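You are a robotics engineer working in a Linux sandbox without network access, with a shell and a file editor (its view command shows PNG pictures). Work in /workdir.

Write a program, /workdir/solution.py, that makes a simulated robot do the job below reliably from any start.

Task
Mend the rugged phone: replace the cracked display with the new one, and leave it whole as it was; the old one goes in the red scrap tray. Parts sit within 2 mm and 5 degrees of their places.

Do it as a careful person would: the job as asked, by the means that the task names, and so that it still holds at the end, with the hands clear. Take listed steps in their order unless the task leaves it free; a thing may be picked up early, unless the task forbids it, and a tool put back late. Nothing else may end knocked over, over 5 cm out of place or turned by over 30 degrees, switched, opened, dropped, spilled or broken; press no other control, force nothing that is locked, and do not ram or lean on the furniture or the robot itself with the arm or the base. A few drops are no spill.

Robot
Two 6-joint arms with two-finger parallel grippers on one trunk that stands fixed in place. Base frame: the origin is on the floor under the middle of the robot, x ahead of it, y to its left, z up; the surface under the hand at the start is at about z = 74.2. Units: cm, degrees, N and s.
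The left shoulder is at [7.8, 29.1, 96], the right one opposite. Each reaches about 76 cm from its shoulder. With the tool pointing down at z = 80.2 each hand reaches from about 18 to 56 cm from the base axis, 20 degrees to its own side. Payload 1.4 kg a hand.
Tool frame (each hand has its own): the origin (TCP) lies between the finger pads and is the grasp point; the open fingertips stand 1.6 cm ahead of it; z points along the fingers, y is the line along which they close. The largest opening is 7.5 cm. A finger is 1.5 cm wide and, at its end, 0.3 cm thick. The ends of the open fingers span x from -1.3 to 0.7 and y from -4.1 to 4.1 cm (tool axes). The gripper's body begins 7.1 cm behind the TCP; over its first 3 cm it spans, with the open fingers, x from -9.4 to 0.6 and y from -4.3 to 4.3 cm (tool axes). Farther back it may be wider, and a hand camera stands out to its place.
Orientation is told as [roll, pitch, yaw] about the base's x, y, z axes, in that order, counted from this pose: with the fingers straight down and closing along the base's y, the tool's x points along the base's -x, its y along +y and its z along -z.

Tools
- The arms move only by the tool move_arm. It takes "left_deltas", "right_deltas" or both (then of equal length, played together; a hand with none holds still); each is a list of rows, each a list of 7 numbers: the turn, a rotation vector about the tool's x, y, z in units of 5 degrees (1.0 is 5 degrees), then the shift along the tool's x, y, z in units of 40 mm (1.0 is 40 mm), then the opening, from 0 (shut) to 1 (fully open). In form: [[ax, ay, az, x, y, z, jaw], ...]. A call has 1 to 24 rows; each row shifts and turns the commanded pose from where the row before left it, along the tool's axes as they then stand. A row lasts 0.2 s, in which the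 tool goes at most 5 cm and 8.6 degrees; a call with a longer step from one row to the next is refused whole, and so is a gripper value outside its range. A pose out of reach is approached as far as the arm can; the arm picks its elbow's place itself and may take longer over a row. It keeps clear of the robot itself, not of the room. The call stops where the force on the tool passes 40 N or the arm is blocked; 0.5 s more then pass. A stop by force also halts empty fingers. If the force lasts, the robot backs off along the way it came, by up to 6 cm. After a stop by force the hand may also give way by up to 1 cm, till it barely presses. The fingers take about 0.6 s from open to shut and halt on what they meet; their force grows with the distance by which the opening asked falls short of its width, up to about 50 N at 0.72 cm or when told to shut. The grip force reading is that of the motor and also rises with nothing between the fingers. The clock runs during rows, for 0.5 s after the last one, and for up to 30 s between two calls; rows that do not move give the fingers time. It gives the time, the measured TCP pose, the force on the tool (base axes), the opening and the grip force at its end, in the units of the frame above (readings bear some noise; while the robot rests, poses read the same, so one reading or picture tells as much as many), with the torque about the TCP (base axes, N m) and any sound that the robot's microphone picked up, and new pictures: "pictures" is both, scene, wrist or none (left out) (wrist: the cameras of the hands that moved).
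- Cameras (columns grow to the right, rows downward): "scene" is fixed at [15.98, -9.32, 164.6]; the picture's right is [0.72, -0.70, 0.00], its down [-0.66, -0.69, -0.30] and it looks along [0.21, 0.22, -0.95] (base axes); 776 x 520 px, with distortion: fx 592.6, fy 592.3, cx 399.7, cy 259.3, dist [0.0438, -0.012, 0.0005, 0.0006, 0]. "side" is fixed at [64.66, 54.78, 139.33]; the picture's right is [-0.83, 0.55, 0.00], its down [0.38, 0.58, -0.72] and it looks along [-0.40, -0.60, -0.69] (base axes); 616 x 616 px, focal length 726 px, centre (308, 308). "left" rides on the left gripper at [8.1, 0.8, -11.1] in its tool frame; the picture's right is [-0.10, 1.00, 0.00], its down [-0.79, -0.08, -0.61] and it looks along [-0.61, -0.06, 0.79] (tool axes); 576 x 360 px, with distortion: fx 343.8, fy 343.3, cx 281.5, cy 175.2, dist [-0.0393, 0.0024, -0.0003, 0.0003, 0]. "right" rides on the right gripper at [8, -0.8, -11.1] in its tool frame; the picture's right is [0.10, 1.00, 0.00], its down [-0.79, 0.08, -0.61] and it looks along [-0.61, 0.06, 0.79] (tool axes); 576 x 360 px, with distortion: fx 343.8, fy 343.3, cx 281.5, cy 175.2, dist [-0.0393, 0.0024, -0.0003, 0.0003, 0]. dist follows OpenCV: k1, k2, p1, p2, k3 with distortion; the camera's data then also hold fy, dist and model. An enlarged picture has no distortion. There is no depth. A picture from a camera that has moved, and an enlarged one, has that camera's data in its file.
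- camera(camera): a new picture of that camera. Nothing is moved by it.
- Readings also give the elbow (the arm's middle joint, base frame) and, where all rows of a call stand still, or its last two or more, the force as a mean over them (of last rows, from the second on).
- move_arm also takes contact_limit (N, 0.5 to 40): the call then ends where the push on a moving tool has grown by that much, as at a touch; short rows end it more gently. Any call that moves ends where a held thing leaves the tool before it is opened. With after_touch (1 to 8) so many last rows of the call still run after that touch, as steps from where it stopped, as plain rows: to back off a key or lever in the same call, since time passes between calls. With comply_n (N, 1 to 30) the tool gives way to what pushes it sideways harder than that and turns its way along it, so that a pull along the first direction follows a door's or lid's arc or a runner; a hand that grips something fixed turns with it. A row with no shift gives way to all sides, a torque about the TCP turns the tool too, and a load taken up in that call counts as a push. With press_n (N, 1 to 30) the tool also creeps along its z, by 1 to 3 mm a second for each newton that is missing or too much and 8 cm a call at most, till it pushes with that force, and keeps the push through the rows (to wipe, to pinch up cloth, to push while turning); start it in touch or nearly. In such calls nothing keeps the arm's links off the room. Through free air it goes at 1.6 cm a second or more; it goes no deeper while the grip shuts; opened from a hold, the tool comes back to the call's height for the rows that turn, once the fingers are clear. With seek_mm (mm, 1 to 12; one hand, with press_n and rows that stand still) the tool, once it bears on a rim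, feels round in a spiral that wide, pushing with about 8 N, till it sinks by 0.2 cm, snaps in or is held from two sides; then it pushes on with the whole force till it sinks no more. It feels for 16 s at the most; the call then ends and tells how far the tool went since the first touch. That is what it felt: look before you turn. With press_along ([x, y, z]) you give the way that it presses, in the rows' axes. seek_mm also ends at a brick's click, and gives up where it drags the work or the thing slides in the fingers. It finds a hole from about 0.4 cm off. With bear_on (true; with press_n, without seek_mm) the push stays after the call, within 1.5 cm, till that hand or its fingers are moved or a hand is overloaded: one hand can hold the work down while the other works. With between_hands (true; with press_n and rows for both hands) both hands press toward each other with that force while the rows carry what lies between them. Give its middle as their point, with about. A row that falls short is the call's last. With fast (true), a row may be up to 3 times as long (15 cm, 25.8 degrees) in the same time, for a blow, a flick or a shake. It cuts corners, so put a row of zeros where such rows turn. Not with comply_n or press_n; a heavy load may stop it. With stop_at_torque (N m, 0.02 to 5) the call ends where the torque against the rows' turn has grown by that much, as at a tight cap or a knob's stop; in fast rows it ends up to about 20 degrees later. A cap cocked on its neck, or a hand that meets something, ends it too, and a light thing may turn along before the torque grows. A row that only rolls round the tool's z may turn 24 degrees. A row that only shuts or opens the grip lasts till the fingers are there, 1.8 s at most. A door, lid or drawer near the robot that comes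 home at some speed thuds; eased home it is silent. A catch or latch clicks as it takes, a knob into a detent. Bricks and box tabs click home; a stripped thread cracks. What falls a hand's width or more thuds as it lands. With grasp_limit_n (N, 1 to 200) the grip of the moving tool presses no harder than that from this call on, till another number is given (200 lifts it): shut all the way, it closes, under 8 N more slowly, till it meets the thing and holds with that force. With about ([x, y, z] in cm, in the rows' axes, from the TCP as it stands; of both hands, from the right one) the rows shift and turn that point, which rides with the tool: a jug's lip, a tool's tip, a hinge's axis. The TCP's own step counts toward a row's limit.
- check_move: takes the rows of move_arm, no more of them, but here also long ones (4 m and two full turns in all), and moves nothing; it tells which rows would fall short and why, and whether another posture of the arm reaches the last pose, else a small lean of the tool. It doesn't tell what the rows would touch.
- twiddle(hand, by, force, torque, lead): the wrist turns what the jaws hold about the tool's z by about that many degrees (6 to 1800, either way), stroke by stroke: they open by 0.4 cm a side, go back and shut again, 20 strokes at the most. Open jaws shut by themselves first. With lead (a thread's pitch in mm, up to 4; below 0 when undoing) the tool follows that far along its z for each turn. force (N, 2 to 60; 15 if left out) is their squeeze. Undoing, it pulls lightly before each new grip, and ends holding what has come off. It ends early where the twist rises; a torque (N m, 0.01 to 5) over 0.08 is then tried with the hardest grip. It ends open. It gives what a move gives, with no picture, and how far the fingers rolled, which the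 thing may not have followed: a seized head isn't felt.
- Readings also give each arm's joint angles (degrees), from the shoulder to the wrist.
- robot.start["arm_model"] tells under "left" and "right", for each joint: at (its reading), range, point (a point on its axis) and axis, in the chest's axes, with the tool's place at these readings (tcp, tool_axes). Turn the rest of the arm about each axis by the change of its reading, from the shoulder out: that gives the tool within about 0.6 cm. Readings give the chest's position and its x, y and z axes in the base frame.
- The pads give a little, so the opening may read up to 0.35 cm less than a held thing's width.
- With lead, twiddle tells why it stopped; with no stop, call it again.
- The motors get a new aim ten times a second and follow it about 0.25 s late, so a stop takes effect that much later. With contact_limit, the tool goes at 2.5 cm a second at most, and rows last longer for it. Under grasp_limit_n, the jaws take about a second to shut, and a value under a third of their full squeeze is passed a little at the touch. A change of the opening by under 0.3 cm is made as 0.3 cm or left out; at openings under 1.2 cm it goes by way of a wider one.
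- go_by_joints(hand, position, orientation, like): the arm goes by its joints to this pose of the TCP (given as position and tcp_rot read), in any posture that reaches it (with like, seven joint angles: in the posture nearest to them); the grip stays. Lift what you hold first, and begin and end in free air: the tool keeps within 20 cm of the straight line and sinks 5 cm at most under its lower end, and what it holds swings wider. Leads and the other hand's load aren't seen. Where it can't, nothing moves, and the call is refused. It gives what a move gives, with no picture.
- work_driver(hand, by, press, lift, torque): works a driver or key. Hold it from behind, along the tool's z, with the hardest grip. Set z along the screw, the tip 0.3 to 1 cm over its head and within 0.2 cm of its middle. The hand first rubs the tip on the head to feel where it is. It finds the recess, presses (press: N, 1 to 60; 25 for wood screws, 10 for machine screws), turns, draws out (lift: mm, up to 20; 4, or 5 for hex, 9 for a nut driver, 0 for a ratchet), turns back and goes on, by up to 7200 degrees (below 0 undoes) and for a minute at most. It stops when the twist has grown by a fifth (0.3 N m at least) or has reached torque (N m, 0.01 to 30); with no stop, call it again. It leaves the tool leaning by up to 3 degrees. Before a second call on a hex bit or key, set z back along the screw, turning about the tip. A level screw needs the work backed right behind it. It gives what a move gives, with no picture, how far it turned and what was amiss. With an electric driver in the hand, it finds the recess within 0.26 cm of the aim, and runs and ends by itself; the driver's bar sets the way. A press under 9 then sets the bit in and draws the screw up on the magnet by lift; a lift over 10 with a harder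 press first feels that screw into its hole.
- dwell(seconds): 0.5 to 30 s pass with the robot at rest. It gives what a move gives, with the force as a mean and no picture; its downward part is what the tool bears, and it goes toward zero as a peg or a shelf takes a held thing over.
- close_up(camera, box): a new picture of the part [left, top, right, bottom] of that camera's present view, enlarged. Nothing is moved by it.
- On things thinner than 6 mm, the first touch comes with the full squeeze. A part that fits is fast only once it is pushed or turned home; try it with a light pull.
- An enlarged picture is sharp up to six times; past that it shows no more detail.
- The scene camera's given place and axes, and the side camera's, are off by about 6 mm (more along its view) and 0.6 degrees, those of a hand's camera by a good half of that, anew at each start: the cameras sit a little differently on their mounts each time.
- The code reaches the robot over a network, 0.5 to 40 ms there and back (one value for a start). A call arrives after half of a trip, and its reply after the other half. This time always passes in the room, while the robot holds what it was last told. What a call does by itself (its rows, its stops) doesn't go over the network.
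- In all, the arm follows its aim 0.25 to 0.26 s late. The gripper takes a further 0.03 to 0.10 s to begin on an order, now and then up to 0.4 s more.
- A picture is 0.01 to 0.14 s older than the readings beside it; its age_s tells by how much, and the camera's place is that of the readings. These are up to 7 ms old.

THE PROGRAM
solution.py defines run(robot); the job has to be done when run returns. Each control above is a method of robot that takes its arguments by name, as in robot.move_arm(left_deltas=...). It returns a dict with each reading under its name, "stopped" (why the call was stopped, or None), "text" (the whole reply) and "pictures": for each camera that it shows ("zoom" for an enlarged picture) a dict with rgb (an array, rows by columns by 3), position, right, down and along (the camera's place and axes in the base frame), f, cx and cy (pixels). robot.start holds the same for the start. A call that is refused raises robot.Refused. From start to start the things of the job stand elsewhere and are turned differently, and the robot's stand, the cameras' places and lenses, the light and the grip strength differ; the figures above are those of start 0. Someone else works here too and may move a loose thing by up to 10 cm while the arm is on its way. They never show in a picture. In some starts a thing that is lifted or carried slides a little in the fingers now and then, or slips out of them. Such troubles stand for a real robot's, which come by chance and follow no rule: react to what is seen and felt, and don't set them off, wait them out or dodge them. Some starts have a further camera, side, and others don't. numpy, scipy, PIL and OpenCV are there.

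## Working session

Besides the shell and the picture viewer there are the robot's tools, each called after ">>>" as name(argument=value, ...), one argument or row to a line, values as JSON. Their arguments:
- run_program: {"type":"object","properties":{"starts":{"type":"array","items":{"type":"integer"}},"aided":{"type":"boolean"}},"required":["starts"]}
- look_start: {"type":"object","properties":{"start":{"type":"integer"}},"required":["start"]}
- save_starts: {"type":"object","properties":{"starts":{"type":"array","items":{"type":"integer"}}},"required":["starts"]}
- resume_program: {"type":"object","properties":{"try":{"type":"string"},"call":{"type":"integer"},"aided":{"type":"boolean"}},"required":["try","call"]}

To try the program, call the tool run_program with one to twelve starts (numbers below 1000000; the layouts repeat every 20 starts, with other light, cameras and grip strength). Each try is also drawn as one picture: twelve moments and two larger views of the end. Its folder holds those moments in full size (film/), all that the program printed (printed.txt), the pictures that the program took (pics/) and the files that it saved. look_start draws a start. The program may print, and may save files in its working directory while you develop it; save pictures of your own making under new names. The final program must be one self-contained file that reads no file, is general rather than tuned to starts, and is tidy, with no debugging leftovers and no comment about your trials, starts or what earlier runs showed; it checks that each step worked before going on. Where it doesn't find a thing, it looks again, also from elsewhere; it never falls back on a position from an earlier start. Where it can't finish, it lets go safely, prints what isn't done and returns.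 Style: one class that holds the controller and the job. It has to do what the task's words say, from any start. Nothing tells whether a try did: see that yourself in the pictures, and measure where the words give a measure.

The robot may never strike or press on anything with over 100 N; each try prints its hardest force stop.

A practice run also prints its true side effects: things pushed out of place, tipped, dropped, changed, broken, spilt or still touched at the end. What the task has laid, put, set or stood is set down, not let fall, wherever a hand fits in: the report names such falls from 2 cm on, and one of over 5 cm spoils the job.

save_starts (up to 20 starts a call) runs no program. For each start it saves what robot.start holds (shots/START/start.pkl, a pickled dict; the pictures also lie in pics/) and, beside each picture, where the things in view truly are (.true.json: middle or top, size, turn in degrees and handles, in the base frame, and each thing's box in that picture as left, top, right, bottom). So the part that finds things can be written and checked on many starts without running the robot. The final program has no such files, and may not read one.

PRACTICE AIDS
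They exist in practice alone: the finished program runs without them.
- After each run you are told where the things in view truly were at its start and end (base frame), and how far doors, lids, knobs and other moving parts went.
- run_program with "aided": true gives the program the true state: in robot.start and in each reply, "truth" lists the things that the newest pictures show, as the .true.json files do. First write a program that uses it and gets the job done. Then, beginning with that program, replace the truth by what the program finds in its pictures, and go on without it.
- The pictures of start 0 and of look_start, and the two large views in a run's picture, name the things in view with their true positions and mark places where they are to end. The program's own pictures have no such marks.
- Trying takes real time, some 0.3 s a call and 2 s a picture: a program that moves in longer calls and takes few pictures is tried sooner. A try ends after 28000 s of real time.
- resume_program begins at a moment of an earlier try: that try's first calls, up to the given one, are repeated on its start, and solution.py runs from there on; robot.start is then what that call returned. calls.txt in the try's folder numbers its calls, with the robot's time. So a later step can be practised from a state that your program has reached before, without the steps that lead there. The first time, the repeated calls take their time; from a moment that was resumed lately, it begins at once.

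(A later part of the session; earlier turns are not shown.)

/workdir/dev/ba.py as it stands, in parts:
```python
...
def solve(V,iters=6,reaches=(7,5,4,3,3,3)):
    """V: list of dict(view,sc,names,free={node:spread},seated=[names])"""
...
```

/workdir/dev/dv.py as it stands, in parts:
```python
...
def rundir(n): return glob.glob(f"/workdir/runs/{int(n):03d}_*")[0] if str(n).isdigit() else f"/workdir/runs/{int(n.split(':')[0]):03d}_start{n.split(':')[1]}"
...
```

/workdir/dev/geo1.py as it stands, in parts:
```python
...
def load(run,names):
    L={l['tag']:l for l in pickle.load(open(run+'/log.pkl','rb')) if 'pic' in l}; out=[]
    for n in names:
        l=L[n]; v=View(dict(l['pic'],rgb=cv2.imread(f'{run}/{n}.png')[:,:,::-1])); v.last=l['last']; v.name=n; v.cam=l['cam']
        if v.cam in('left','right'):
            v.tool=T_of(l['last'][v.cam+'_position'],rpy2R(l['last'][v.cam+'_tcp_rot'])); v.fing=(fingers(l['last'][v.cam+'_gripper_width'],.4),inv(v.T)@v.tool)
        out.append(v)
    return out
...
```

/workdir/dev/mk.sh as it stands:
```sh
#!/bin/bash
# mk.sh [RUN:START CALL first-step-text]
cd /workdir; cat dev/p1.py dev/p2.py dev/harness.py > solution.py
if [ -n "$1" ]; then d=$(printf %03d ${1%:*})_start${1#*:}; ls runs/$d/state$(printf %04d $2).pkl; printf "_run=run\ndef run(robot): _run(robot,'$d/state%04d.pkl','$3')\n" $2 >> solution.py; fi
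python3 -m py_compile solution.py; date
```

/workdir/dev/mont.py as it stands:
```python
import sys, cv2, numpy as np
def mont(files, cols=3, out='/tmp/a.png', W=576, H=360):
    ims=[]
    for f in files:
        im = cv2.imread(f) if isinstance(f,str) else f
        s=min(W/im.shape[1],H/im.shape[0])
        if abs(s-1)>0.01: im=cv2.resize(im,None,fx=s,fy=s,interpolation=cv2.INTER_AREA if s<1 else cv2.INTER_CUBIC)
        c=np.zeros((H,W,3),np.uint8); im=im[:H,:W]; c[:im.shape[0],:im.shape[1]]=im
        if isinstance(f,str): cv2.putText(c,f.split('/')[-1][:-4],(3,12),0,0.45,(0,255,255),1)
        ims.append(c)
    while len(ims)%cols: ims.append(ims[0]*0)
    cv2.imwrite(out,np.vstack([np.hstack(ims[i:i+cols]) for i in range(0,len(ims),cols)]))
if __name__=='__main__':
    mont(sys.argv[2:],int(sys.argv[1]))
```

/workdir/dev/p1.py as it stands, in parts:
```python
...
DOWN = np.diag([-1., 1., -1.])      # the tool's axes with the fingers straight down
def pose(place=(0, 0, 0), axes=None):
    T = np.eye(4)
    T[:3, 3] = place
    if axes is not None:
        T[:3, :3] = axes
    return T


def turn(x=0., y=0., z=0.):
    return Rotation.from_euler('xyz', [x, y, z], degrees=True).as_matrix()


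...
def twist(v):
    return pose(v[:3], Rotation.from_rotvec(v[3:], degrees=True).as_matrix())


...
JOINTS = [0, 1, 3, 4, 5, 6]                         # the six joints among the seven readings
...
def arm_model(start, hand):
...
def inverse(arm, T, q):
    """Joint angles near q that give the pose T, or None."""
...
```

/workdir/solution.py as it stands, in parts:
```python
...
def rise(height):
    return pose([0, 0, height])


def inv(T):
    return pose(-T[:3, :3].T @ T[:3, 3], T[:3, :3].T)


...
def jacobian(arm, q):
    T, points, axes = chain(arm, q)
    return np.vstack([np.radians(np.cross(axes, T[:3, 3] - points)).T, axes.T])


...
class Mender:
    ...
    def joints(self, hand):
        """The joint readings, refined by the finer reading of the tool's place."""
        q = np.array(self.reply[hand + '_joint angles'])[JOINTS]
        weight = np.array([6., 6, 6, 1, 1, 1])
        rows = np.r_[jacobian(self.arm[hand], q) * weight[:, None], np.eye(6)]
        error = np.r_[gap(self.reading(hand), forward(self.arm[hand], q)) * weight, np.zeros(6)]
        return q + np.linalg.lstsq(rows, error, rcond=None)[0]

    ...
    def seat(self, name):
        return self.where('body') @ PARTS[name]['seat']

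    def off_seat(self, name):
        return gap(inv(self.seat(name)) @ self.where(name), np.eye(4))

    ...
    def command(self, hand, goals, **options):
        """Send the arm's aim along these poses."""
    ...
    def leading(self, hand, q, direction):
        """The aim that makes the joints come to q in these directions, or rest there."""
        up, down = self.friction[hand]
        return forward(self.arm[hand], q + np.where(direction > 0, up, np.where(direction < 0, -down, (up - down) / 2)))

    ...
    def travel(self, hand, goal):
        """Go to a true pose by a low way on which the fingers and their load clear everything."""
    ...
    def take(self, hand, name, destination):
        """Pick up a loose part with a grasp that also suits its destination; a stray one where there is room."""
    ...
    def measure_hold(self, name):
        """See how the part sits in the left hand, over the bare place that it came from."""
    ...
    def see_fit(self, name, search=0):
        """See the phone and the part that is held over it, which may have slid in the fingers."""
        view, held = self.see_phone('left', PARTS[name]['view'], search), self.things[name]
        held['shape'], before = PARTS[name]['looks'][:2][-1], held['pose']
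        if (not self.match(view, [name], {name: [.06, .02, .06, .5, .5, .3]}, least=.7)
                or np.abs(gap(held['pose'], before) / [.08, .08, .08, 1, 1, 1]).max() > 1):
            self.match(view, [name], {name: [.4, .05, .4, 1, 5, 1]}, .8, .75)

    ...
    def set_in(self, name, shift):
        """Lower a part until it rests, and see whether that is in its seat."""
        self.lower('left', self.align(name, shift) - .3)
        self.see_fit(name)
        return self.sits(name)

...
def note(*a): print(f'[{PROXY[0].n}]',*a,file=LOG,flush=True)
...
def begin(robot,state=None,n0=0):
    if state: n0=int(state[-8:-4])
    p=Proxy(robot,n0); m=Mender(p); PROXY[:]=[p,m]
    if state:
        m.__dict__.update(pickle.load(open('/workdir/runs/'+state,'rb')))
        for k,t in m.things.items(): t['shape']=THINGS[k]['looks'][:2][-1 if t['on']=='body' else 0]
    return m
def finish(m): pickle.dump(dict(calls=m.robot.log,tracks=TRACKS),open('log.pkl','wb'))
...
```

```bash
cd /workdir; grep -B1 -h "grasp cracked display" runs/0[34]*/dev.txt | grep -v '^--' | cut -c1-110; grep -h "grip w=5\.[0-7]" runs/0[34]*/dev.txt | head; sed -n '/^\[452\]/,/^\[578\]/p' runs/049_start71/dev.txt | grep -v "see l" | cut -c1-120
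```

```text
[196]   grip w=4.9
[196]   grasp cracked display w=4.9 lean 0 held [-0.05  0.   -0.04  0.08 -0.38 -0.  ]
[246]   grip w=4.9
[246]   grasp cracked display w=4.9 lean 5 held [-0.04  0.   -0.   -0.07  0.2   0.  ]
[195]   grip w=4.9
[195]   grasp cracked display w=4.9 lean 0 held [-0.16  0.   -0.06  0.61  0.23  0.  ]
[270]   grip w=4.9
[270]   grasp cracked display w=4.9 lean 20 held [ 0.03  0.   -0.01 -0.03 -0.23 -0.  ]
[263]   grip w=4.9
[263]   grasp cracked display w=4.9 lean 0 held [-0.05  0.    0.01 -0.19 -0.12  0.  ]
[401]   grip w=4.9
[401]   grasp cracked display w=4.9 lean 5 held [ 0.03  0.   -0.03  0.18 -0.09 -0.  ]
[290]   grip w=4.9
[290]   grasp cracked display w=4.9 lean 5 held [-0.1   0.   -0.11 -0.48 -0.04 -0.  ]
[271]   grip w=4.9
[271]   grasp cracked display w=4.9 lean 0 held [ 0.08 -0.   -0.08  0.39  0.25  0.  ]
[269]   grip w=4.91
[269]   grasp cracked display w=4.91 lean 20 held [ 0.04  0.    0.03  0.19  0.04 -0.  ]
[395]   grip w=5.66
[452]   align near bracket [-0.07  0.  ] -> [-0.04 -0.05]
[453]   lower near bracket [-0.14  0.    0.18 -0.15 -0.08  0.3 ]
[454]   sits near bracket False [-0.15 -0.    0.17 -0.05 -0.17  0.21]
[468]   align near bracket [0.07 0.  ] -> [ 0.12 -0.05]
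[469]   lower near bracket [-0.05  0.06 -0.16 -0.49  0.94 -0.13]
[470]   sits near bracket False [ 0.01  0.   -0.18 -0.56  0.68 -0.15]
[487]   align near bracket [0.   0.06] -> [-0.01  0.07]
[488]   lower near bracket [-0.13  0.14  0.1  -0.64  0.35 -0.12]
[489]   sits near bracket False [-0.08  0.13  0.15 -0.67  0.17 -0.17]
[499]   align near bracket [ 0.   -0.06] -> [ 0.02 -0.1 ]
[500]   lower near bracket [-0.09 -0.03  0.08  0.19  0.29 -0.  ]
[501]   sits near bracket True [-0.06 -0.06  0.14  0.19  0.18  0.01]
[505]   lose near bracket [37.58  9.81 77.06  0.1 ]
[505] TROUBLE in expect the near bracket was not where it had been
[512]    see s near br s1.5 0.21 near [-1.13 -0.2  -0.13  0.04 -0.23  0.37]
[512]    see s near br s1.5 0.29 near [-0.06 -0.06 -0.01 -0.21  0.12  0.41]
[512]    see s near br s1.5 0.21 near [-1.13 -0.2  -0.13  0.04 -0.23  0.37]
[512]    see s near br s1.5 0.29 near [-0.06 -0.06 -0.01 -0.21  0.12  0.41]
[512]    see s near br s1.5 0.21 near [-1.13 -0.2  -0.13  0.04 -0.23  0.37]
[512]    see s near br s1.5 0.29 near [-0.06 -0.06 -0.01 -0.21  0.12  0.41]
[512]    see s near br s1.5 0.21 near [-1.2  -0.42 -0.31  0.45 -0.2  -1.74]
[512]    see s near br s1.5 0.32 near [-1.2  -0.32 -0.26  0.29 -0.22 -1.74]
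[512]    see s near br s1.5 0.21 near [-1.21 -0.25 -0.04 -0.18 -0.28  2.48]
[512]    see s near br s1.5 0.32 near [-1.21 -0.25 -0.04 -0.18 -0.28  2.48]
[513]    see s near br s1.5 0.21 near [-1.14  0.06 -0.11 -0.02 -0.24  0.33]
[513]    see s near br s1.5 0.28 near [-0.07  0.07  0.    0.19 -0.29  0.35]
[513]    see s near br s1.5 0.21 near [-1.14  0.06 -0.11 -0.02 -0.24  0.33]
[513]    see s near br s1.5 0.28 near [-0.07  0.07  0.    0.19 -0.29  0.35]
[513]    see s near br s1.5 0.21 near [-1.14  0.06 -0.11 -0.02 -0.24  0.33]
[513]    see s near br s1.5 0.28 near [-0.07  0.07  0.    0.19 -0.29  0.35]
[513]    see s near br s1.5 0.20 near [-1.2   0.12 -0.05  0.16 -0.27 -1.76]
[513]    see s near br s1.5 0.30 near [-1.2   0.12 -0.05  0.16 -0.27 -1.76]
[513]    see s near br s1.5 0.21 near [-1.22  0.05 -0.13 -0.16 -0.26  2.41]
[513]    see s near br s1.5 0.33 near [-1.22 -0.14 -0.09 -0.09 -0.27  2.42]
[514]    see s near br s1.5 0.22 near [ 0.09 -0.11 -0.   -0.02  0.02 -1.78]
[514]    see s near br s1.5 0.32 near [ 0.1   0.26 -0.03  0.14  0.14 -1.79]
[514]    see s near br s1.5 0.22 near [ 0.09 -0.11 -0.   -0.02  0.02 -1.78]
[514]    see s near br s1.5 0.32 near [ 0.1   0.26 -0.03  0.14  0.14 -1.79]
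[514]    see s near br s1.5 0.39 near [-0.23 -0.09 -0.36  0.26  5.83 -1.79]
[514]    see s near br s1.5 0.30 near [ 0.08  0.26 -0.04  0.41 -0.11 -1.71]
[514]    see s near br s1.5 0.50 near [-0.36  0.56 -0.44 -0.88  8.22 -7.47]
[514]    see s near br s1.5 0.13 near [-0.56  0.67  0.09 -0.26 -0.01  0.54]
[514]    see s near br s1.5 0.48 near [-0.35  0.29 -0.59 -2.16  6.68  2.96]
[514]    see s near br s1.5 0.27 near [-0.11  0.32 -0.   -2.23 -0.3   2.92]
[515]    see s near br s1.5 0.16 near [ 1.2   0.    0.02  0.02  0.3  -1.69]
[515]    see s near br s1.5 0.17 near [ 1.21  0.   -0.01 -0.01 -1.08 -1.68]
[515]    see s near br s1.5 0.16 near [ 1.2   0.    0.02  0.02  0.3  -1.69]
[515]    see s near br s1.5 0.17 near [ 1.21  0.   -0.01 -0.01 -1.08 -1.68]
[515]    see s near br s1.5 0.16 near [ 1.2   0.    0.02  0.02  0.3  -1.69]
[515]    see s near br s1.5 0.17 near [ 1.21  0.   -0.01 -0.01 -1.08 -1.68]
[515]    see s near br s1.5 0.16 near [ 1.19  0.    0.    0.    0.29 -1.88]
[515]    see s near br s1.5 0.16 near [ 1.2  -0.   -0.01 -0.01 -0.32 -1.87]
[515]    see s near br s1.5 0.16 near [ 0.1  -0.21  0.02  0.18  0.41 -2.22]
[515]    see s near br s1.5 0.18 near [ 1.2   0.   -0.02 -0.01 -1.92 -1.35]
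[516]    see s near br s1.5 0.33 near [ 1.04  0.33 -0.11 -0.1   0.21 -0.01]
[516]    see s near br s1.5 0.79 near [-0.43 -0.05 -0.   -1.11  7.32 -0.19]
[516]    see s near br s1.5 0.33 near [ 1.04  0.33 -0.11 -0.1   0.21 -0.01]
[516]    see s near br s1.5 0.79 near [-0.43 -0.05 -0.   -1.11  7.32 -0.19]
[516]    see s near br s1.5 0.41 near [-0.46 -0.05 -0.08 -0.03 -0.09 -0.28]
[516]    see s near br s1.5 0.80 near [-0.51 -0.05 -0.09 -1.2  11.16 -0.48]
[516]    see s near br s1.5 0.37 near [-0.53 -0.04 -0.02  0.14 -0.33 -1.89]
[516]    see s near br s1.5 0.80 near [-0.63 -0.28  0.44  7.64 12.43 -0.2 ]
[516]    see s near br s1.5 0.34 near [-0.52 -0.05 -0.   -0.54 -0.94  1.58]
[516]    see s near br s1.5 0.64 near [-0.53 -0.05 -0.17 -4.92  2.48  1.47]
[516]   seek near bracket [36.87  9.8  77.2  -0.26] tilt [-1.26 11.15]
[531]   grip w=4.31
[531]   grasp near bracket w=4.31 lean 0 held [ 0.06  0.   -0.15  0.59 -0.59  0.  ]
[543]   lay near bracket [44.4  20.8  74.2   0.03] -> [44.68 20.82 74.31  0.81]
[559]   grip w=4.29
[559]   grasp near bracket w=4.29 lean 0 held [ 0.1   0.   -0.06  0.24 -0.1   0.  ]
[561]   measure_hold near bracket [-0.15 -0.    1.74]
[572]   align near bracket [0. 0.] -> [0.06 0.03]
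[573]   lower near bracket [-0.04  0.09 -0.05  0.56  0.66 -0.07]
[574]   sits near bracket True [ 0.01  0.04 -0.07  0.62  1.03  0.01]
```

```bash
cd /workdir; grep -h "sits .* bracket" runs/04*/dev.txt | awk '{$1="";print}' | sort -k4,4 | cut -c1-70 | awk '{print}' | column -c 160 | head -50; rm -f /tmp/a.png; python3 dev/dv.py 49:71 1 3 442 444 454 470 501 505 516 572 574
```

```text
bash: column: command not found
```

View /tmp/a.png

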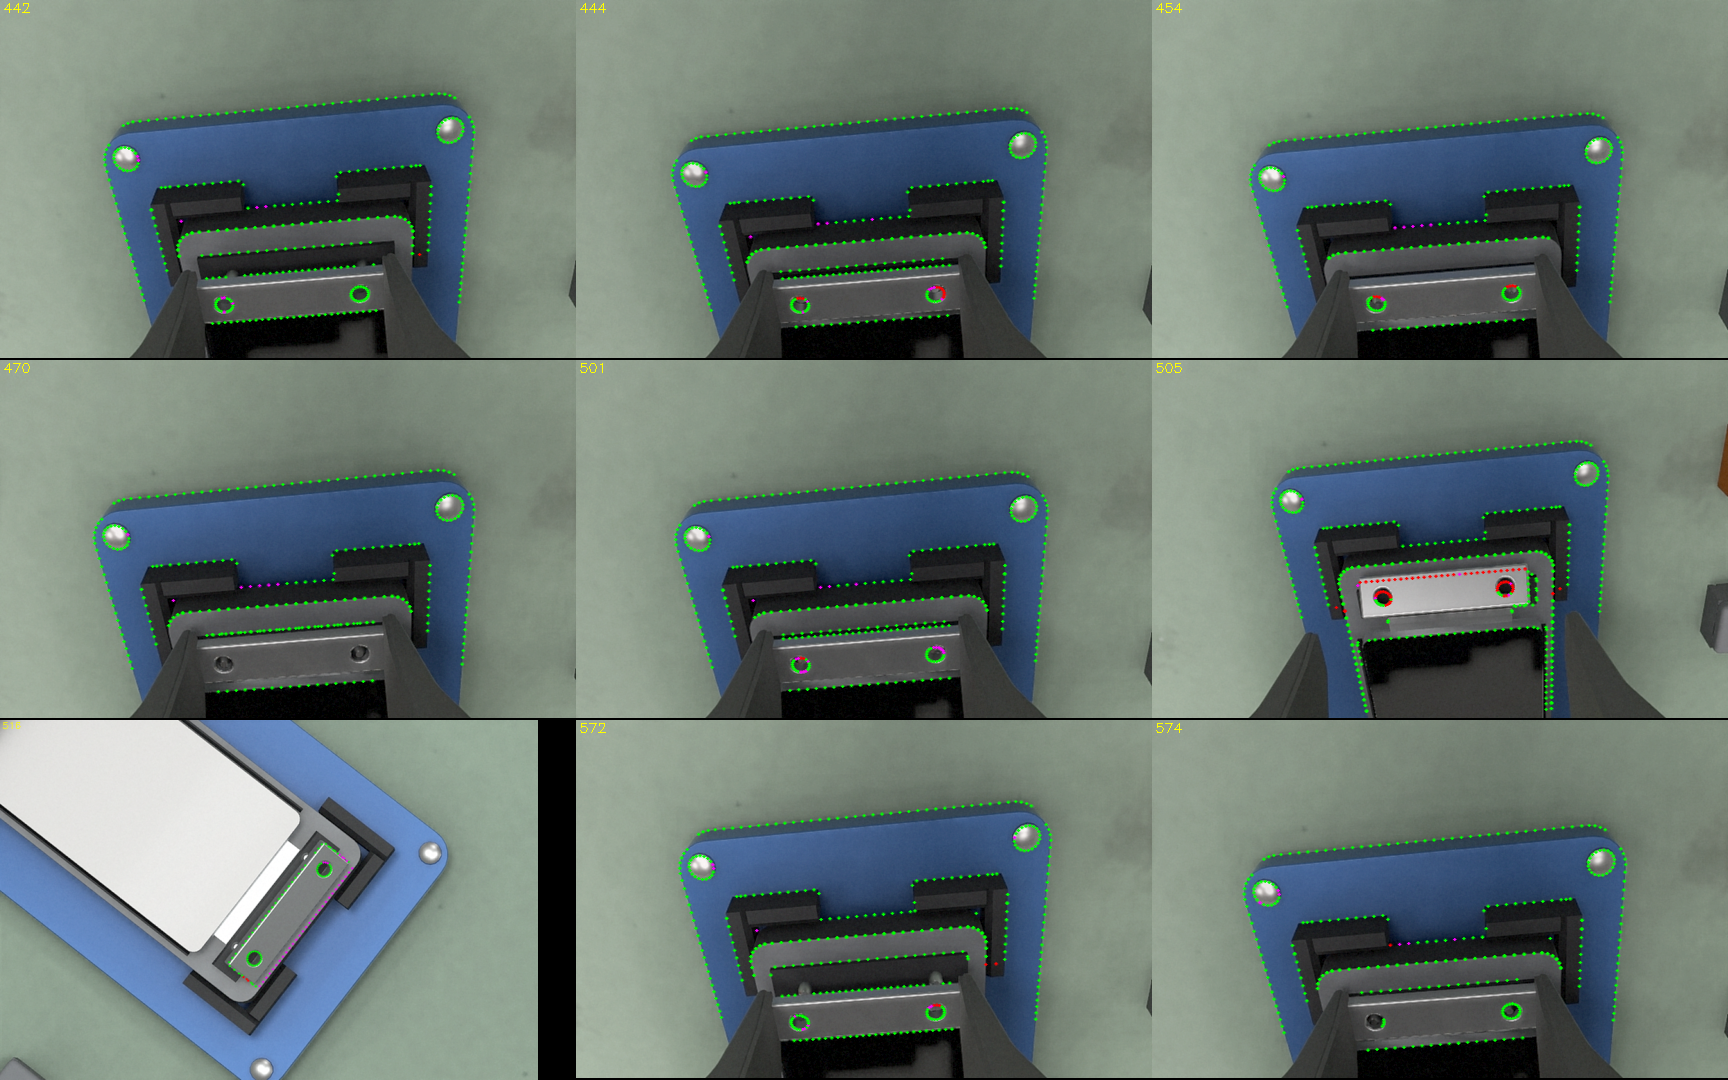

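```bash
cd /workdir; python3 - <<'E'
import glob,re
for key in ('bracket','display','bezel','bumper'):
    print(key)
    for f in sorted(glob.glob('runs/04*/dev.txt')):
        s=''; prev=''
        for l in open(f):
            if ' see ' in l: continue
            m=re.search(r'sits (.*) (True|False) \[(.*)\]',l)
            if m and key in m[1]:
                v=[float(x) for x in m[3].split()]; s+=f" {'H' if 'lower' in prev else 'c'}{m[2][0]}({v[0]:.2f},{v[1]:.2f},{v[2]:.2f})".replace('0.','.')
            prev=l
        if s: print(' ',f[5:16],s)
E
```

```text
bracket
  040_start15  HT(-.03,.03,.10) cT(-.10,.04,.09) HF(-.09,.05,.21) HT(.02,.01,-.09) cT(-.02,.01,-.05)
  041_start27  HF(-.19,.02,.22) HF(-.33,-.02,.30) HF(.01,.00,.36) HF(.10,-.01,.30) HF(.01,.09,.20) HF(-.32,-.05,.22) HF(-.27,.10,.23) HF(-.12,.09,.21) HF(-.14,.08,.26) HF(-.19,.04,.23) HF(-.06,.01,.24) HT(.08,.03,-.10) cT(.08,.03,-.03) HT(-.01,-.02,.13) cF(-.18,-.04,.20) HF(.06,.00,.50) HF(.08,.00,.50) HF(-.02,.01,.49) HF(.12,-.04,.50) HF(.09,.09,.50) HF(.08,-.15,.49) HF(-.19,.04,.18) HF(.17,.03,.50) HF(.03,-.10,.46) HF(.02,-.04,.46) HT(-.16,.04,.16) cF(-.20,.05,.21) HF(.07,.00,.46) HT(-.17,.04,.13) cT(-.20,.08,.20)
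  042_start33  HT(.04,-.04,.12) cT(-.03,-.02,-.00) HT(.05,.02,-.09) cT(-.05,.03,-.01)
  049_start60  HF(.01,-.00,.16) HF(-.05,.03,.20) HF(-.16,.05,.17) HT(.10,.04,.07) cT(-.03,.04,-.01) HF(-.03,.07,.17) HF(-.02,.08,.15) HF(-.19,.00,.15) HT(.05,.09,.10) cT(.03,-.02,-.01)
  049_start71  HF(.06,.00,.18) HF(-.01,-.02,.22) HF(-.06,.01,.20) HT(.06,.01,.12) cT(.05,.02,.00) HF(-.03,-.01,.22) HF(-.08,.10,.21) HF(-.15,-.00,.17) HF(.01,.00,-.18) HF(-.08,.13,.15) HT(-.06,-.06,.14) HT(.01,.04,-.07) cT(-.04,-.04,-.02)
display
  040_start15  HT(-.05,.06,-.01) cT(-.03,.01,-.02)
  041_start27  HT(.01,.03,-.08) cT(-.03,.01,.00)
  042_start33  HT(.00,-.02,-.02) cT(.01,-.04,-.01)
  049_start60  HT(.04,.03,-.12) cT(-.01,.00,-.02)
  049_start71  HT(.03,.02,-.04) cT(.00,.01,-.01)
bezel
  040_start15  HF(.04,-.02,.48) HF(.06,-.02,.48) HF(.08,-.02,.49) HT(-.03,-.10,.11) cT(-.04,-.12,.15) cT(-.00,-.00,.00)
  041_start27  HT(-.04,-.02,.11) cT(-.05,-.02,.14) cT(-.00,-.00,-.00)
  042_start33  HT(-.04,-.03,.14) cT(-.03,-.03,.10) cT(.00,-.00,.00)
  049_start60  HT(-.06,.08,.15) cT(-.03,.07,.11) cT(.00,.00,.00)
  049_start71  HT(-.06,.05,.13) cT(-.04,.04,.10) cT(.00,.00,.00)
bumper
  040_start15  cT(.00,.00,.00) cT(.00,.00,.00)
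  041_start27  cT(.12,.00,-.00) cT(.00,-.00,-.00)
  042_start33  cT(-.00,-.00,-.00) cT(.00,.00,-.00)
  049_start60  cT(-.00,-.00,-.00) cT(.00,.00,.00)
  049_start71  cT(.00,.00,.00) cT(.00,-.00,.00)
```

```bash
cd /workdir; dev/mk.sh; cat >> solution.py <<'E'
def rub(self, way, reach, depth):
    arm, q = self.arm['left'], self.joints('left')
    J = jacobian(arm, q)
    press, slide = np.zeros(6), np.zeros(6)
    press[1] = -depth / J[2, 1]
    slide[3:5] = np.linalg.solve(J[:2, 3:5], way)
    for a, b in ((0, 1), (1, -1), (-1, .3)):
        self.command('left', [self.leading('left', q + press + slide * reach * s, press + slide * (b - a)) for s in np.linspace(a, b, int(12 * abs(b - a)))])
        self.see_fit(self.part); note('  rubbed',b,self.off_seat(self.part))
def run(robot):
    m=begin(robot,'049_start71/state0417.pkl'); name=m.part='near bracket'
    try:
        m.take('left',name,m.seat(name)); m.measure_hold(name)
        m.travel('left', rise(1.6) @ m.seat(name) @ inv(m.things[name]['pose'])); m.see_fit(name,1.5)
        for sh,reach,depth in (((-.1,0),.4,.2),((.2,0),.4,.2),((-.1,0),.6,.3),((.2,0),.6,.3),((-.1,.08),.6,.3),((-.1,-.08),.6,.3),((-.1,0),.8,.5),((.2,0),.8,.5)):
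            note('TRY',sh,reach,depth)
            m.set_in(name,np.array(sh)); rub(m,[1,0],reach,depth)
    finally: finish(m)
E
```

```text
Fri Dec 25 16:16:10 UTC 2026
```

>>> resume_program(
  try="049_start71",
  call=417,
)

```text
start 71: the program ran to its end; ended at 929 s after 408 calls; force stops 0; side effects: rp bracket2 is still touched; picture: runs/050_start71/film.png
truly, at the start (base frame, cm): rugged phone body middle [43.0, 9.5, 76.3], turned -90.0 degrees; new display middle [51.0, 28.5, 75.5], turned -51.0 degrees; phone bezel middle [43.0, 9.5, 77.0], turned -90.0 degrees; orange bumper middle [49.6, 9.5, 77.1], turned -90.0 degrees; grey bumper middle [36.3, 9.5, 77.1], turned -90.0 degrees; cracked display middle [43.0, 9.5, 76.8], turned -90.0 degrees; scrap top [43.0, -13.0, 74.6], turned -90.0 degrees; red scrap tray middle [43.0, -13.0, 75.4], turned -90.0 degrees; screen rest middle [51.0, 28.5, 74.7], turned -54.0 degrees; leaflet middle [66.0, -3.3, 87.5], turned -97.0 degrees; purple cloth middle [41.8, -38.2, 75.5], its own corners [[45.0, -31.5, 74.2], [38.8, -36.9, 74.1], [36.2, -48.6, 74.1], [52.6, -37.1, 74.1]], 25% lying open
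truly, at the end (base frame, cm): rugged phone body middle [43.0, 9.5, 76.3], turned -90.0 degrees; new display middle [43.1, 9.6, 76.8], turned -90.0 degrees; display bracket middle [49.1, 9.6, 76.9], turned -90.0 degrees; display bracket middle [37.3, 9.4, 77.3], turned -90.0 degrees; phone bezel middle [39.9, 34.9, 74.5], turned -90.0 degrees; orange bumper middle [34.5, 20.6, 74.9], turned -90.0 degrees; grey bumper middle [39.4, 20.8, 74.9], turned -90.0 degrees; cracked display middle [42.7, -13.3, 74.8], turned -90.0 degrees; scrap top [43.0, -13.0, 74.6], turned -90.0 degrees; red scrap tray middle [43.0, -13.0, 75.4], turned -90.0 degrees; screen rest middle [51.0, 28.5, 74.7], turned -54.0 degrees; purple cloth middle [41.8, -38.2, 75.5], its own corners [[45.0, -31.5, 74.2], [38.8, -36.9, 74.1], [36.2, -48.6, 74.1], [52.6, -37.1, 74.1]], 25% lying open; leaflet middle [66.0, -3.3, 87.5], turned -97.0 degrees
```

```bash
cd /workdir; grep -v " see \|lower\|align" runs/050_start71/dev.txt | cut -c1-100
```

```text
[429]   grip w=4.29
[429]   grasp near bracket w=4.29 lean 0 held [ 0.07  0.   -0.12 -0.    0.17 -0.  ]
[431]   measure_hold near bracket [-0.13 -0.    1.74]
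[434] TRY (-0.1, 0) 0.4 0.2
[443]   sits near bracket False [-0.11  0.02  0.21  0.28 -0.19 -0.11]
[445]   rubbed 1 [-0.09  0.01  0.2   0.29 -0.27 -0.12]
[447]   rubbed -1 [-0.09  0.01  0.19  0.28  0.01 -0.11]
[449]   rubbed 0.3 [-0.08  0.    0.17  0.26 -0.02 -0.09]
[449] TRY (0.2, 0) 0.4 0.2
[456]   sits near bracket True [ 0.09  0.04 -0.14  0.92  0.41 -0.36]
[458]   rubbed 1 [ 0.08  0.04 -0.13  1.1   0.52 -0.42]
[460]   rubbed -1 [ 0.07  0.05 -0.12  1.23  0.79 -0.47]
[462]   rubbed 0.3 [ 0.07  0.05 -0.12  1.28  0.79 -0.5 ]
[462] TRY (-0.1, 0) 0.6 0.3
[477]   sits near bracket False [-0.18  0.06  0.18  0.71  0.5  -0.04]
[479]   rubbed 1 [-0.17  0.05  0.19  0.91  0.67 -0.04]
[481]   rubbed -1 [-0.33 -0.04  0.19  0.66  1.67 -0.01]
[483]   rubbed 0.3 [-0.33 -0.06  0.17  0.66  1.69  0.01]
[483] TRY (0.2, 0) 0.6 0.3
[523]   sits near bracket False [ 0.02  0.03 -0.17  0.67  1.2   0.15]
[525]   rubbed 1 [ 0.05  0.02 -0.16  0.95  1.57  0.15]
[527]   rubbed -1 [ 0.    0.01 -0.16  0.86  1.94  0.16]
[529]   rubbed 0.3 [ 0.01 -0.   -0.17  0.76  1.84  0.25]
[529] TRY (-0.1, 0.08) 0.6 0.3
[597]   sits near bracket False [ 0.42 -0.08  0.19  0.56 -0.42 -0.04]
[599]   rubbed 1 [ 0.72 -0.16  0.19  0.82 -0.51 -0.07]
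[601]   rubbed -1 [ 0.08 -0.03  0.05  1.11  1.42 -0.07]
[603]   rubbed 0.3 [ 0.16  0.05 -0.07  1.49  1.03 -0.15]
[603] TRY (-0.1, -0.08) 0.6 0.3
[671]   sits near bracket False [ 0.43 -0.34  0.17  0.15 -0.16  0.23]
[673]   rubbed 1 [ 0.99 -0.57  0.18  0.32 -0.73  0.21]
[675]   rubbed -1 [ 0.26 -0.39  0.17  0.52  1.37  0.24]
[677]   rubbed 0.3 [ 0.32 -0.39  0.14  0.59  1.27  0.25]
[677] TRY (-0.1, 0) 0.8 0.5
[745]   sits near bracket False [ 0.58 -0.23  0.18  0.8  -0.26 -0.15]
[747]   rubbed 1 [ 0.81 -0.25  0.21  1.44  0.09 -0.19]
[749]   rubbed -1 [ 0.45 -0.33  0.2   1.05  1.25 -0.15]
[751]   rubbed 0.3 [ 0.4  -0.3   0.15  1.16  1.31 -0.17]
[751] TRY (0.2, 0) 0.8 0.5
[819]   sits near bracket False [ 0.58 -0.06  0.21  0.9  -0.42 -0.04]
[821]   rubbed 1 [ 0.71 -0.05  0.22  1.38 -0.09 -0.04]
[823]   rubbed -1 [ 0.35 -0.09  0.18  1.14  1.18 -0.04]
[825]   rubbed 0.3 [ 0.37 -0.09  0.16  1.17  1.06 -0.03]
```

```bash
cd /workdir; python3 dev/fr.py 50:71 left 432 443; python3 dev/fr.py 50:71 left 676 700; sed -n '/^\[677\] TRY/,/^\[745\]/p' runs/050_start71/dev.txt | cut -c1-120
```

```text
432 12 lead [ 0.13 -1.89  1.12  0.31 -0.65  0.78] moved [17.16 -7.72  5.65  1.96 -0.4  16.66]
435 4 lead [-0.47  1.31  0.4  -0.35 -0.06 -0.65] moved [-0.31  1.06  2.09 -3.11  0.09 -0.11]
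437 2 lead [-0.1  -1.89 -0.18  0.19  0.72  0.08] moved [ 0.1  -0.51 -0.01 -0.06  0.39  0.  ]
438 2 lead [-0.1   1.35 -0.15  0.59  0.11  0.5 ] moved [ 0.12  0.55 -0.09  0.62 -0.08  0.52]
439 2 lead [-0.05 -0.27 -0.19 -0.58 -0.   -0.87] moved [ 0.04 -0.11  0.03 -0.37  0.   -0.25]
440 2 lead [-0.   -0.43 -0.08 -0.03  0.82 -0.56] moved [ 0.    0.06 -0.08  0.1   0.18 -0.29]
442 6 lead [-0.04  2.3  -0.24  0.09  0.05 -0.09] moved [ 0.05  0.69  0.12 -0.05 -0.04  0.14]
676 15 lead [-0.07  0.11  2.12 -3.44  1.15  0.26] moved [ 0.08  0.07 -0.15 -0.24  0.49 -0.  ]
678 3 lead [-0.01 -3.04  3.37 -2.34 -0.11 -0.28] moved [-0.04 -3.08  1.98 -1.47  0.92 -0.6 ]
679 2 lead [-0.07 -2.88  3.06 -2.1  -1.66  1.02] moved [ 0.07 -0.03  0.07 -0.12 -0.18  0.26]
680 2 lead [ 0.01 -2.97  3.11 -2.17 -1.53  1.07] moved [-0.02  0.03 -0.04  0.05 -0.13 -0.02]
681 2 lead [-0.   -2.97  3.05 -1.96 -1.54  1.12] moved [ 0.01 -0.08  0.1  -0.24 -0.    0.01]
682 2 lead [-0.04 -1.12  2.81 -1.64 -1.54  1.07] moved [ 0.04  0.1   0.03 -0.13 -0.    0.04]
683 2 lead [-0.04 -2.96  2.88 -1.75 -1.61  0.3 ] moved [ 0.05 -0.1   0.06 -0.05  0.04 -0.05]
684 2 lead [ 0.   -1.11  2.75 -1.6  -1.56  0.22] moved [-0.    0.09 -0.04  0.04 -0.04 -0.  ]
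685 2 lead [ 0.01 -3.03  2.9  -1.77 -1.61  0.24] moved [-0.01 -0.1   0.06 -0.05  0.04 -0.01]
686 2 lead [ 0.11 -1.15  2.81 -1.7  -1.43  0.24] moved [-0.11  0.11 -0.08  0.11 -0.18 -0.01]
687 2 lead [-0.05 -3.07  2.96 -1.87 -1.49  0.28] moved [ 0.06 -0.09  0.04 -0.04  0.04 -0.04]
688 2 lead [-0.06 -1.1   2.75 -1.65 -1.59  0.18] moved [ 0.07  0.04  0.04 -0.03  0.09  0.07]
689 2 lead [-0.01 -3.05  2.91 -1.82 -1.49  0.21] moved [-0.   -0.05 -0.02  0.02 -0.09 -0.  ]
690 2 lead [-0.02 -1.1   2.74 -1.64 -1.57  0.2 ] moved [ 0.02  0.04  0.03 -0.03  0.09  0.02]
692 2 lead [ 0.   -3.07  2.95 -1.83 -1.65  0.22] moved [-0.02 -0.04 -0.03  0.03 -0.09 -0.02]
693 2 lead [-0.01 -3.09  3.   -1.88 -1.64  0.2 ] moved [ 0.02  0.01 -0.04  0.03 -0.    0.02]
694 2 lead [-0.   -3.12  3.04 -1.91 -1.6   0.2 ] moved [ 0.01  0.01 -0.02  0.01 -0.    0.01]
695 2 lead [ 0.01 -3.11  3.05 -1.94 -1.58  0.2 ] moved [ 0.   -0.01 -0.01  0.02  0.    0.  ]
696 2 lead [ 0.01 -3.13  3.09 -1.97 -1.58  0.2 ] moved [-0.   -0.01 -0.01  0.02 -0.   -0.  ]
697 2 lead [-0.   -3.06  3.   -1.86 -1.62  0.19] moved [ 0.01 -0.07  0.1  -0.12  0.04  0.01]
698 2 lead [-0.   -1.11  2.82 -1.7  -1.58  0.19] moved [ 0.    0.06 -0.02  0.04 -0.04  0.  ]
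699 2 lead [-0.02 -3.08  3.05 -1.94 -1.56  0.27] moved [ 0.03  0.   -0.1   0.1   0.   -0.07]
700 2 lead [ 0.02 -3.06  3.01 -1.88 -1.53  1.09] moved [-0.01 -0.08  0.12 -0.13  0.04  0.09]
[677] TRY (-0.1, 0) 0.8 0.5
[691]    see l fixture s0 0.96 slack[ 0.06 -0.05 -0.02  0.19  0.   -0.03]
[691]    see l near br s0 0.91 near [-0.01 -0.    0.01 -0.   -0.1   0.  ]
[704]    see l fixture s0 0.96 slack[ 0.01 -0.02 -0.    0.03 -0.04  0.07]
[704]    see l near br s0 0.90 near [ 0.02 -0.   -0.01 -0.   -0.   -0.  ]
[717]    see l fixture s0 0.94 slack[-0.02  0.01 -0.04  0.03 -0.04 -0.04]
[717]    see l near br s0 0.91 near [-0.01 -0.    0.01  0.02 -0.1  -0.01]
[730]    see l fixture s0 0.96 slack[ 0.01  0.02  0.06 -0.03 -0.04 -0.03]
[730]    see l near br s0 0.90 near [-0.01  0.    0.01 -0.   -0.1  -0.  ]
[743]    see l fixture s0 0.96 slack[-0.   -0.01 -0.01 -0.    0.04  0.01]
[743]    see l near br s0 0.90 near [-0.01  0.    0.01 -0.03 -0.08  0.01]
[743]   align near bracket [-0.1  0. ] -> [ 0.34 -0.1 ]
[744]   lower near bracket [ 0.59 -0.22  0.18  0.94 -0.19 -0.14]
[745]    see l fixture s0 0.96 slack[-0.02  0.01  0.01 -0.14  0.1  -0.  ]
```

```bash
cd /workdir; tail -3 runs/050_start71/calls.txt | cut -c1-400; cat > /tmp/t.py <<'E'
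import sys; sys.path.insert(0,'/workdir/dev')
from dv import *
from scipy.linalg import expm
start=pickle.load(open('/workdir/shots/0/start.pkl','rb'))
def series(run,hand,f):
    arm=arm_model(start,hand); L=pickle.load(open(rundir(run)+'/log.pkl','rb'))['calls']; aim=None; out=[]; qb=None
    for l in L:
        r=l['rep']; kw=l['kw']; P=pose(r[hand+'_position'],turn(*r[hand+'_tcp_rot'])@DOWN); q=np.array(r[hand+'_joint angles'])[JOINTS]
        if kw.get('hand')==hand: aim=pose(kw['position'],turn(*kw['orientation'])@DOWN)
        elif hand+'_deltas' in kw and aim is not None:
            for row in kw[hand+'_deltas']: aim=aim@f(np.array(row[:6]))
            qa=inverse(arm,aim,q); qr=inverse(arm,P,q)
            if qa is not None and qr is not None: out.append((l['n'],qa-qr))
    return out
def ex(r): return twist(np.r_[r[3:]*4,r[:3]*5])
def se3(r):
    w=np.radians(r[:3]*5); M=np.zeros((4,4)); M[:3,:3]=[[0,-w[2],w[1]],[w[2],0,-w[0]],[-w[1],w[0],0]]; M[:3,3]=r[3:]*4; return expm(M)
H=dict(exact=ex,r2=lambda r:ex(r.round(2)),r3=lambda r:ex(r.round(3)),rot_first=lambda r:pose(axes=ex(r)[:3,:3])@pose(r[3:]*4),se3=se3)
for k,f in H.items():
    s=series('50:71','left',f)
    print(k)
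    for a,b in ((432,460),(460,520),(530,597),(604,671),(678,745),(752,819)):
        E=np.array([e for n,e in s if a<=n<b]); print('  ',a,E.min(0),E.max(0))
E
python3 /tmp/t.py
```

```text
823 925.4 s close_up
824 929.0 s move_arm
825 929.0 s close_up
exact
   432 [-0.54 -2.45 -0.39 -1.82 -1.33 -0.87] [0.13 2.3  1.12 1.08 1.29 0.78]
   460 [-0.49 -2.97 -0.05 -2.44 -1.46 -0.61] [0.09 1.71 2.57 0.48 1.57 1.08]
   530 [-0.08 -2.76  1.08 -1.8  -1.85 -0.34] [ 0.43  1.1   2.81 -0.85 -0.08  1.15]
   604 [-0.09 -3.04  1.33 -2.05 -1.6  -0.6 ] [ 0.08  0.86  3.14 -1.   -0.19  1.12]
   678 [-0.07 -3.13  1.95 -2.34 -1.66 -0.28] [ 0.11  0.6   3.37 -1.37 -0.11  1.13]
   752 [-0.55 -3.11  0.42 -1.72 -1.81 -0.36] [ 0.08  1.28  2.27 -0.25 -0.04  0.94]
r2
   432 [-0.44 -2.21 -0.96 -1.21 -0.62 -0.88] [0.5  2.11 1.02 1.94 2.3  0.96]
   460 [ 0.46 -2.49 -1.26 -0.77 -0.04  0.17] [1.26 2.09 1.61 2.23 3.4  2.03]
   530 [ 1.06 -2.43  0.9   0.01 -0.2   0.62] [1.72 1.09 2.26 0.85 1.61 2.16]
   604 [ 1.12 -3.07  1.36  0.05  0.04  0.43] [1.32 0.59 2.6  0.92 1.48 2.06]
   678 [ 1.21 -3.44  2.57 -0.26 -0.06  0.81] [1.44 0.34 3.24 0.41 1.56 2.25]
   752 [ 0.91 -3.25  0.92 -0.05 -0.19  0.68] [1.56 0.94 2.69 1.37 1.52 1.98]
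r3
   432 [-0.53 -2.55 -0.26 -1.9  -1.4  -0.87] [0.14 2.3  1.16 1.03 1.28 0.8 ]
   460 [-0.46 -3.2   0.23 -2.59 -1.57 -0.61] [0.11 1.49 2.89 0.39 1.48 1.09]
   530 [-0.11 -3.04  1.4  -2.01 -1.98 -0.39] [ 0.4   0.86  3.16 -1.07 -0.21  1.1 ]
   604 [-0.14 -3.3   1.6  -2.26 -1.69 -0.66] [ 0.04  0.61  3.43 -1.19 -0.29  1.06]
   678 [-0.16 -3.41  2.21 -2.58 -1.79 -0.36] [ 0.03  0.32  3.68 -1.58 -0.24  1.05]
   752 [-0.68 -3.25  0.37 -1.72 -1.93 -0.49] [-0.04  1.21  2.26 -0.22 -0.16  0.8 ]
rot_first
   432 [-0.53 -5.22  0.56 -2.42 -1.32 -0.74] [0.37 1.15 4.57 0.89 1.29 1.03]
   460 [ -0.83 -12.45   4.7   -3.41  -1.46  -0.94] [-0.1  -2.25 12.18  0.02  1.58  0.79]
   530 [ -0.33 -13.53  13.06  -2.1   -1.85  -0.6 ] [ 0.16 -9.94 13.6  -1.49 -0.09  0.92]
   604 [ -0.7  -15.29  13.96  -2.26  -1.61  -1.12] [ -0.44 -11.7   15.15  -1.26  -0.19   0.59]
   678 [ -0.9  -18.23  15.6   -2.93  -1.68  -1.05] [ -0.64 -13.99  18.93  -1.56  -0.13   0.37]
   752 [ -1.81 -20.96  17.61  -2.45  -1.79  -1.62] [ -1.25 -15.62  21.11  -1.12   0.02  -0.36]
se3
   432 [-0.54 -3.84  0.19 -2.15 -1.33 -0.8 ] [0.25 1.62 2.66 0.98 1.29 0.91]
   460 [-0.66 -7.51  2.8  -3.03 -1.46 -0.77] [-0.03 -0.57  7.34  0.2   1.58  0.94]
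   530 [-0.2  -8.12  7.53 -2.12 -1.85 -0.47] [ 0.3  -4.46  8.43 -1.67 -0.09  1.04]
   604 [-0.35 -9.19  8.49 -2.32 -1.6  -0.84] [-0.17 -5.46  9.08 -1.6  -0.19  0.87]
   678 [ -0.45 -10.67   9.66  -2.69  -1.67  -0.64] [-0.24 -7.17 11.13 -2.03 -0.12  0.78]
   752 [ -1.13 -11.83  10.43  -2.62  -1.8   -0.94] [-0.53 -7.58 12.31 -1.53 -0.01  0.35]
```

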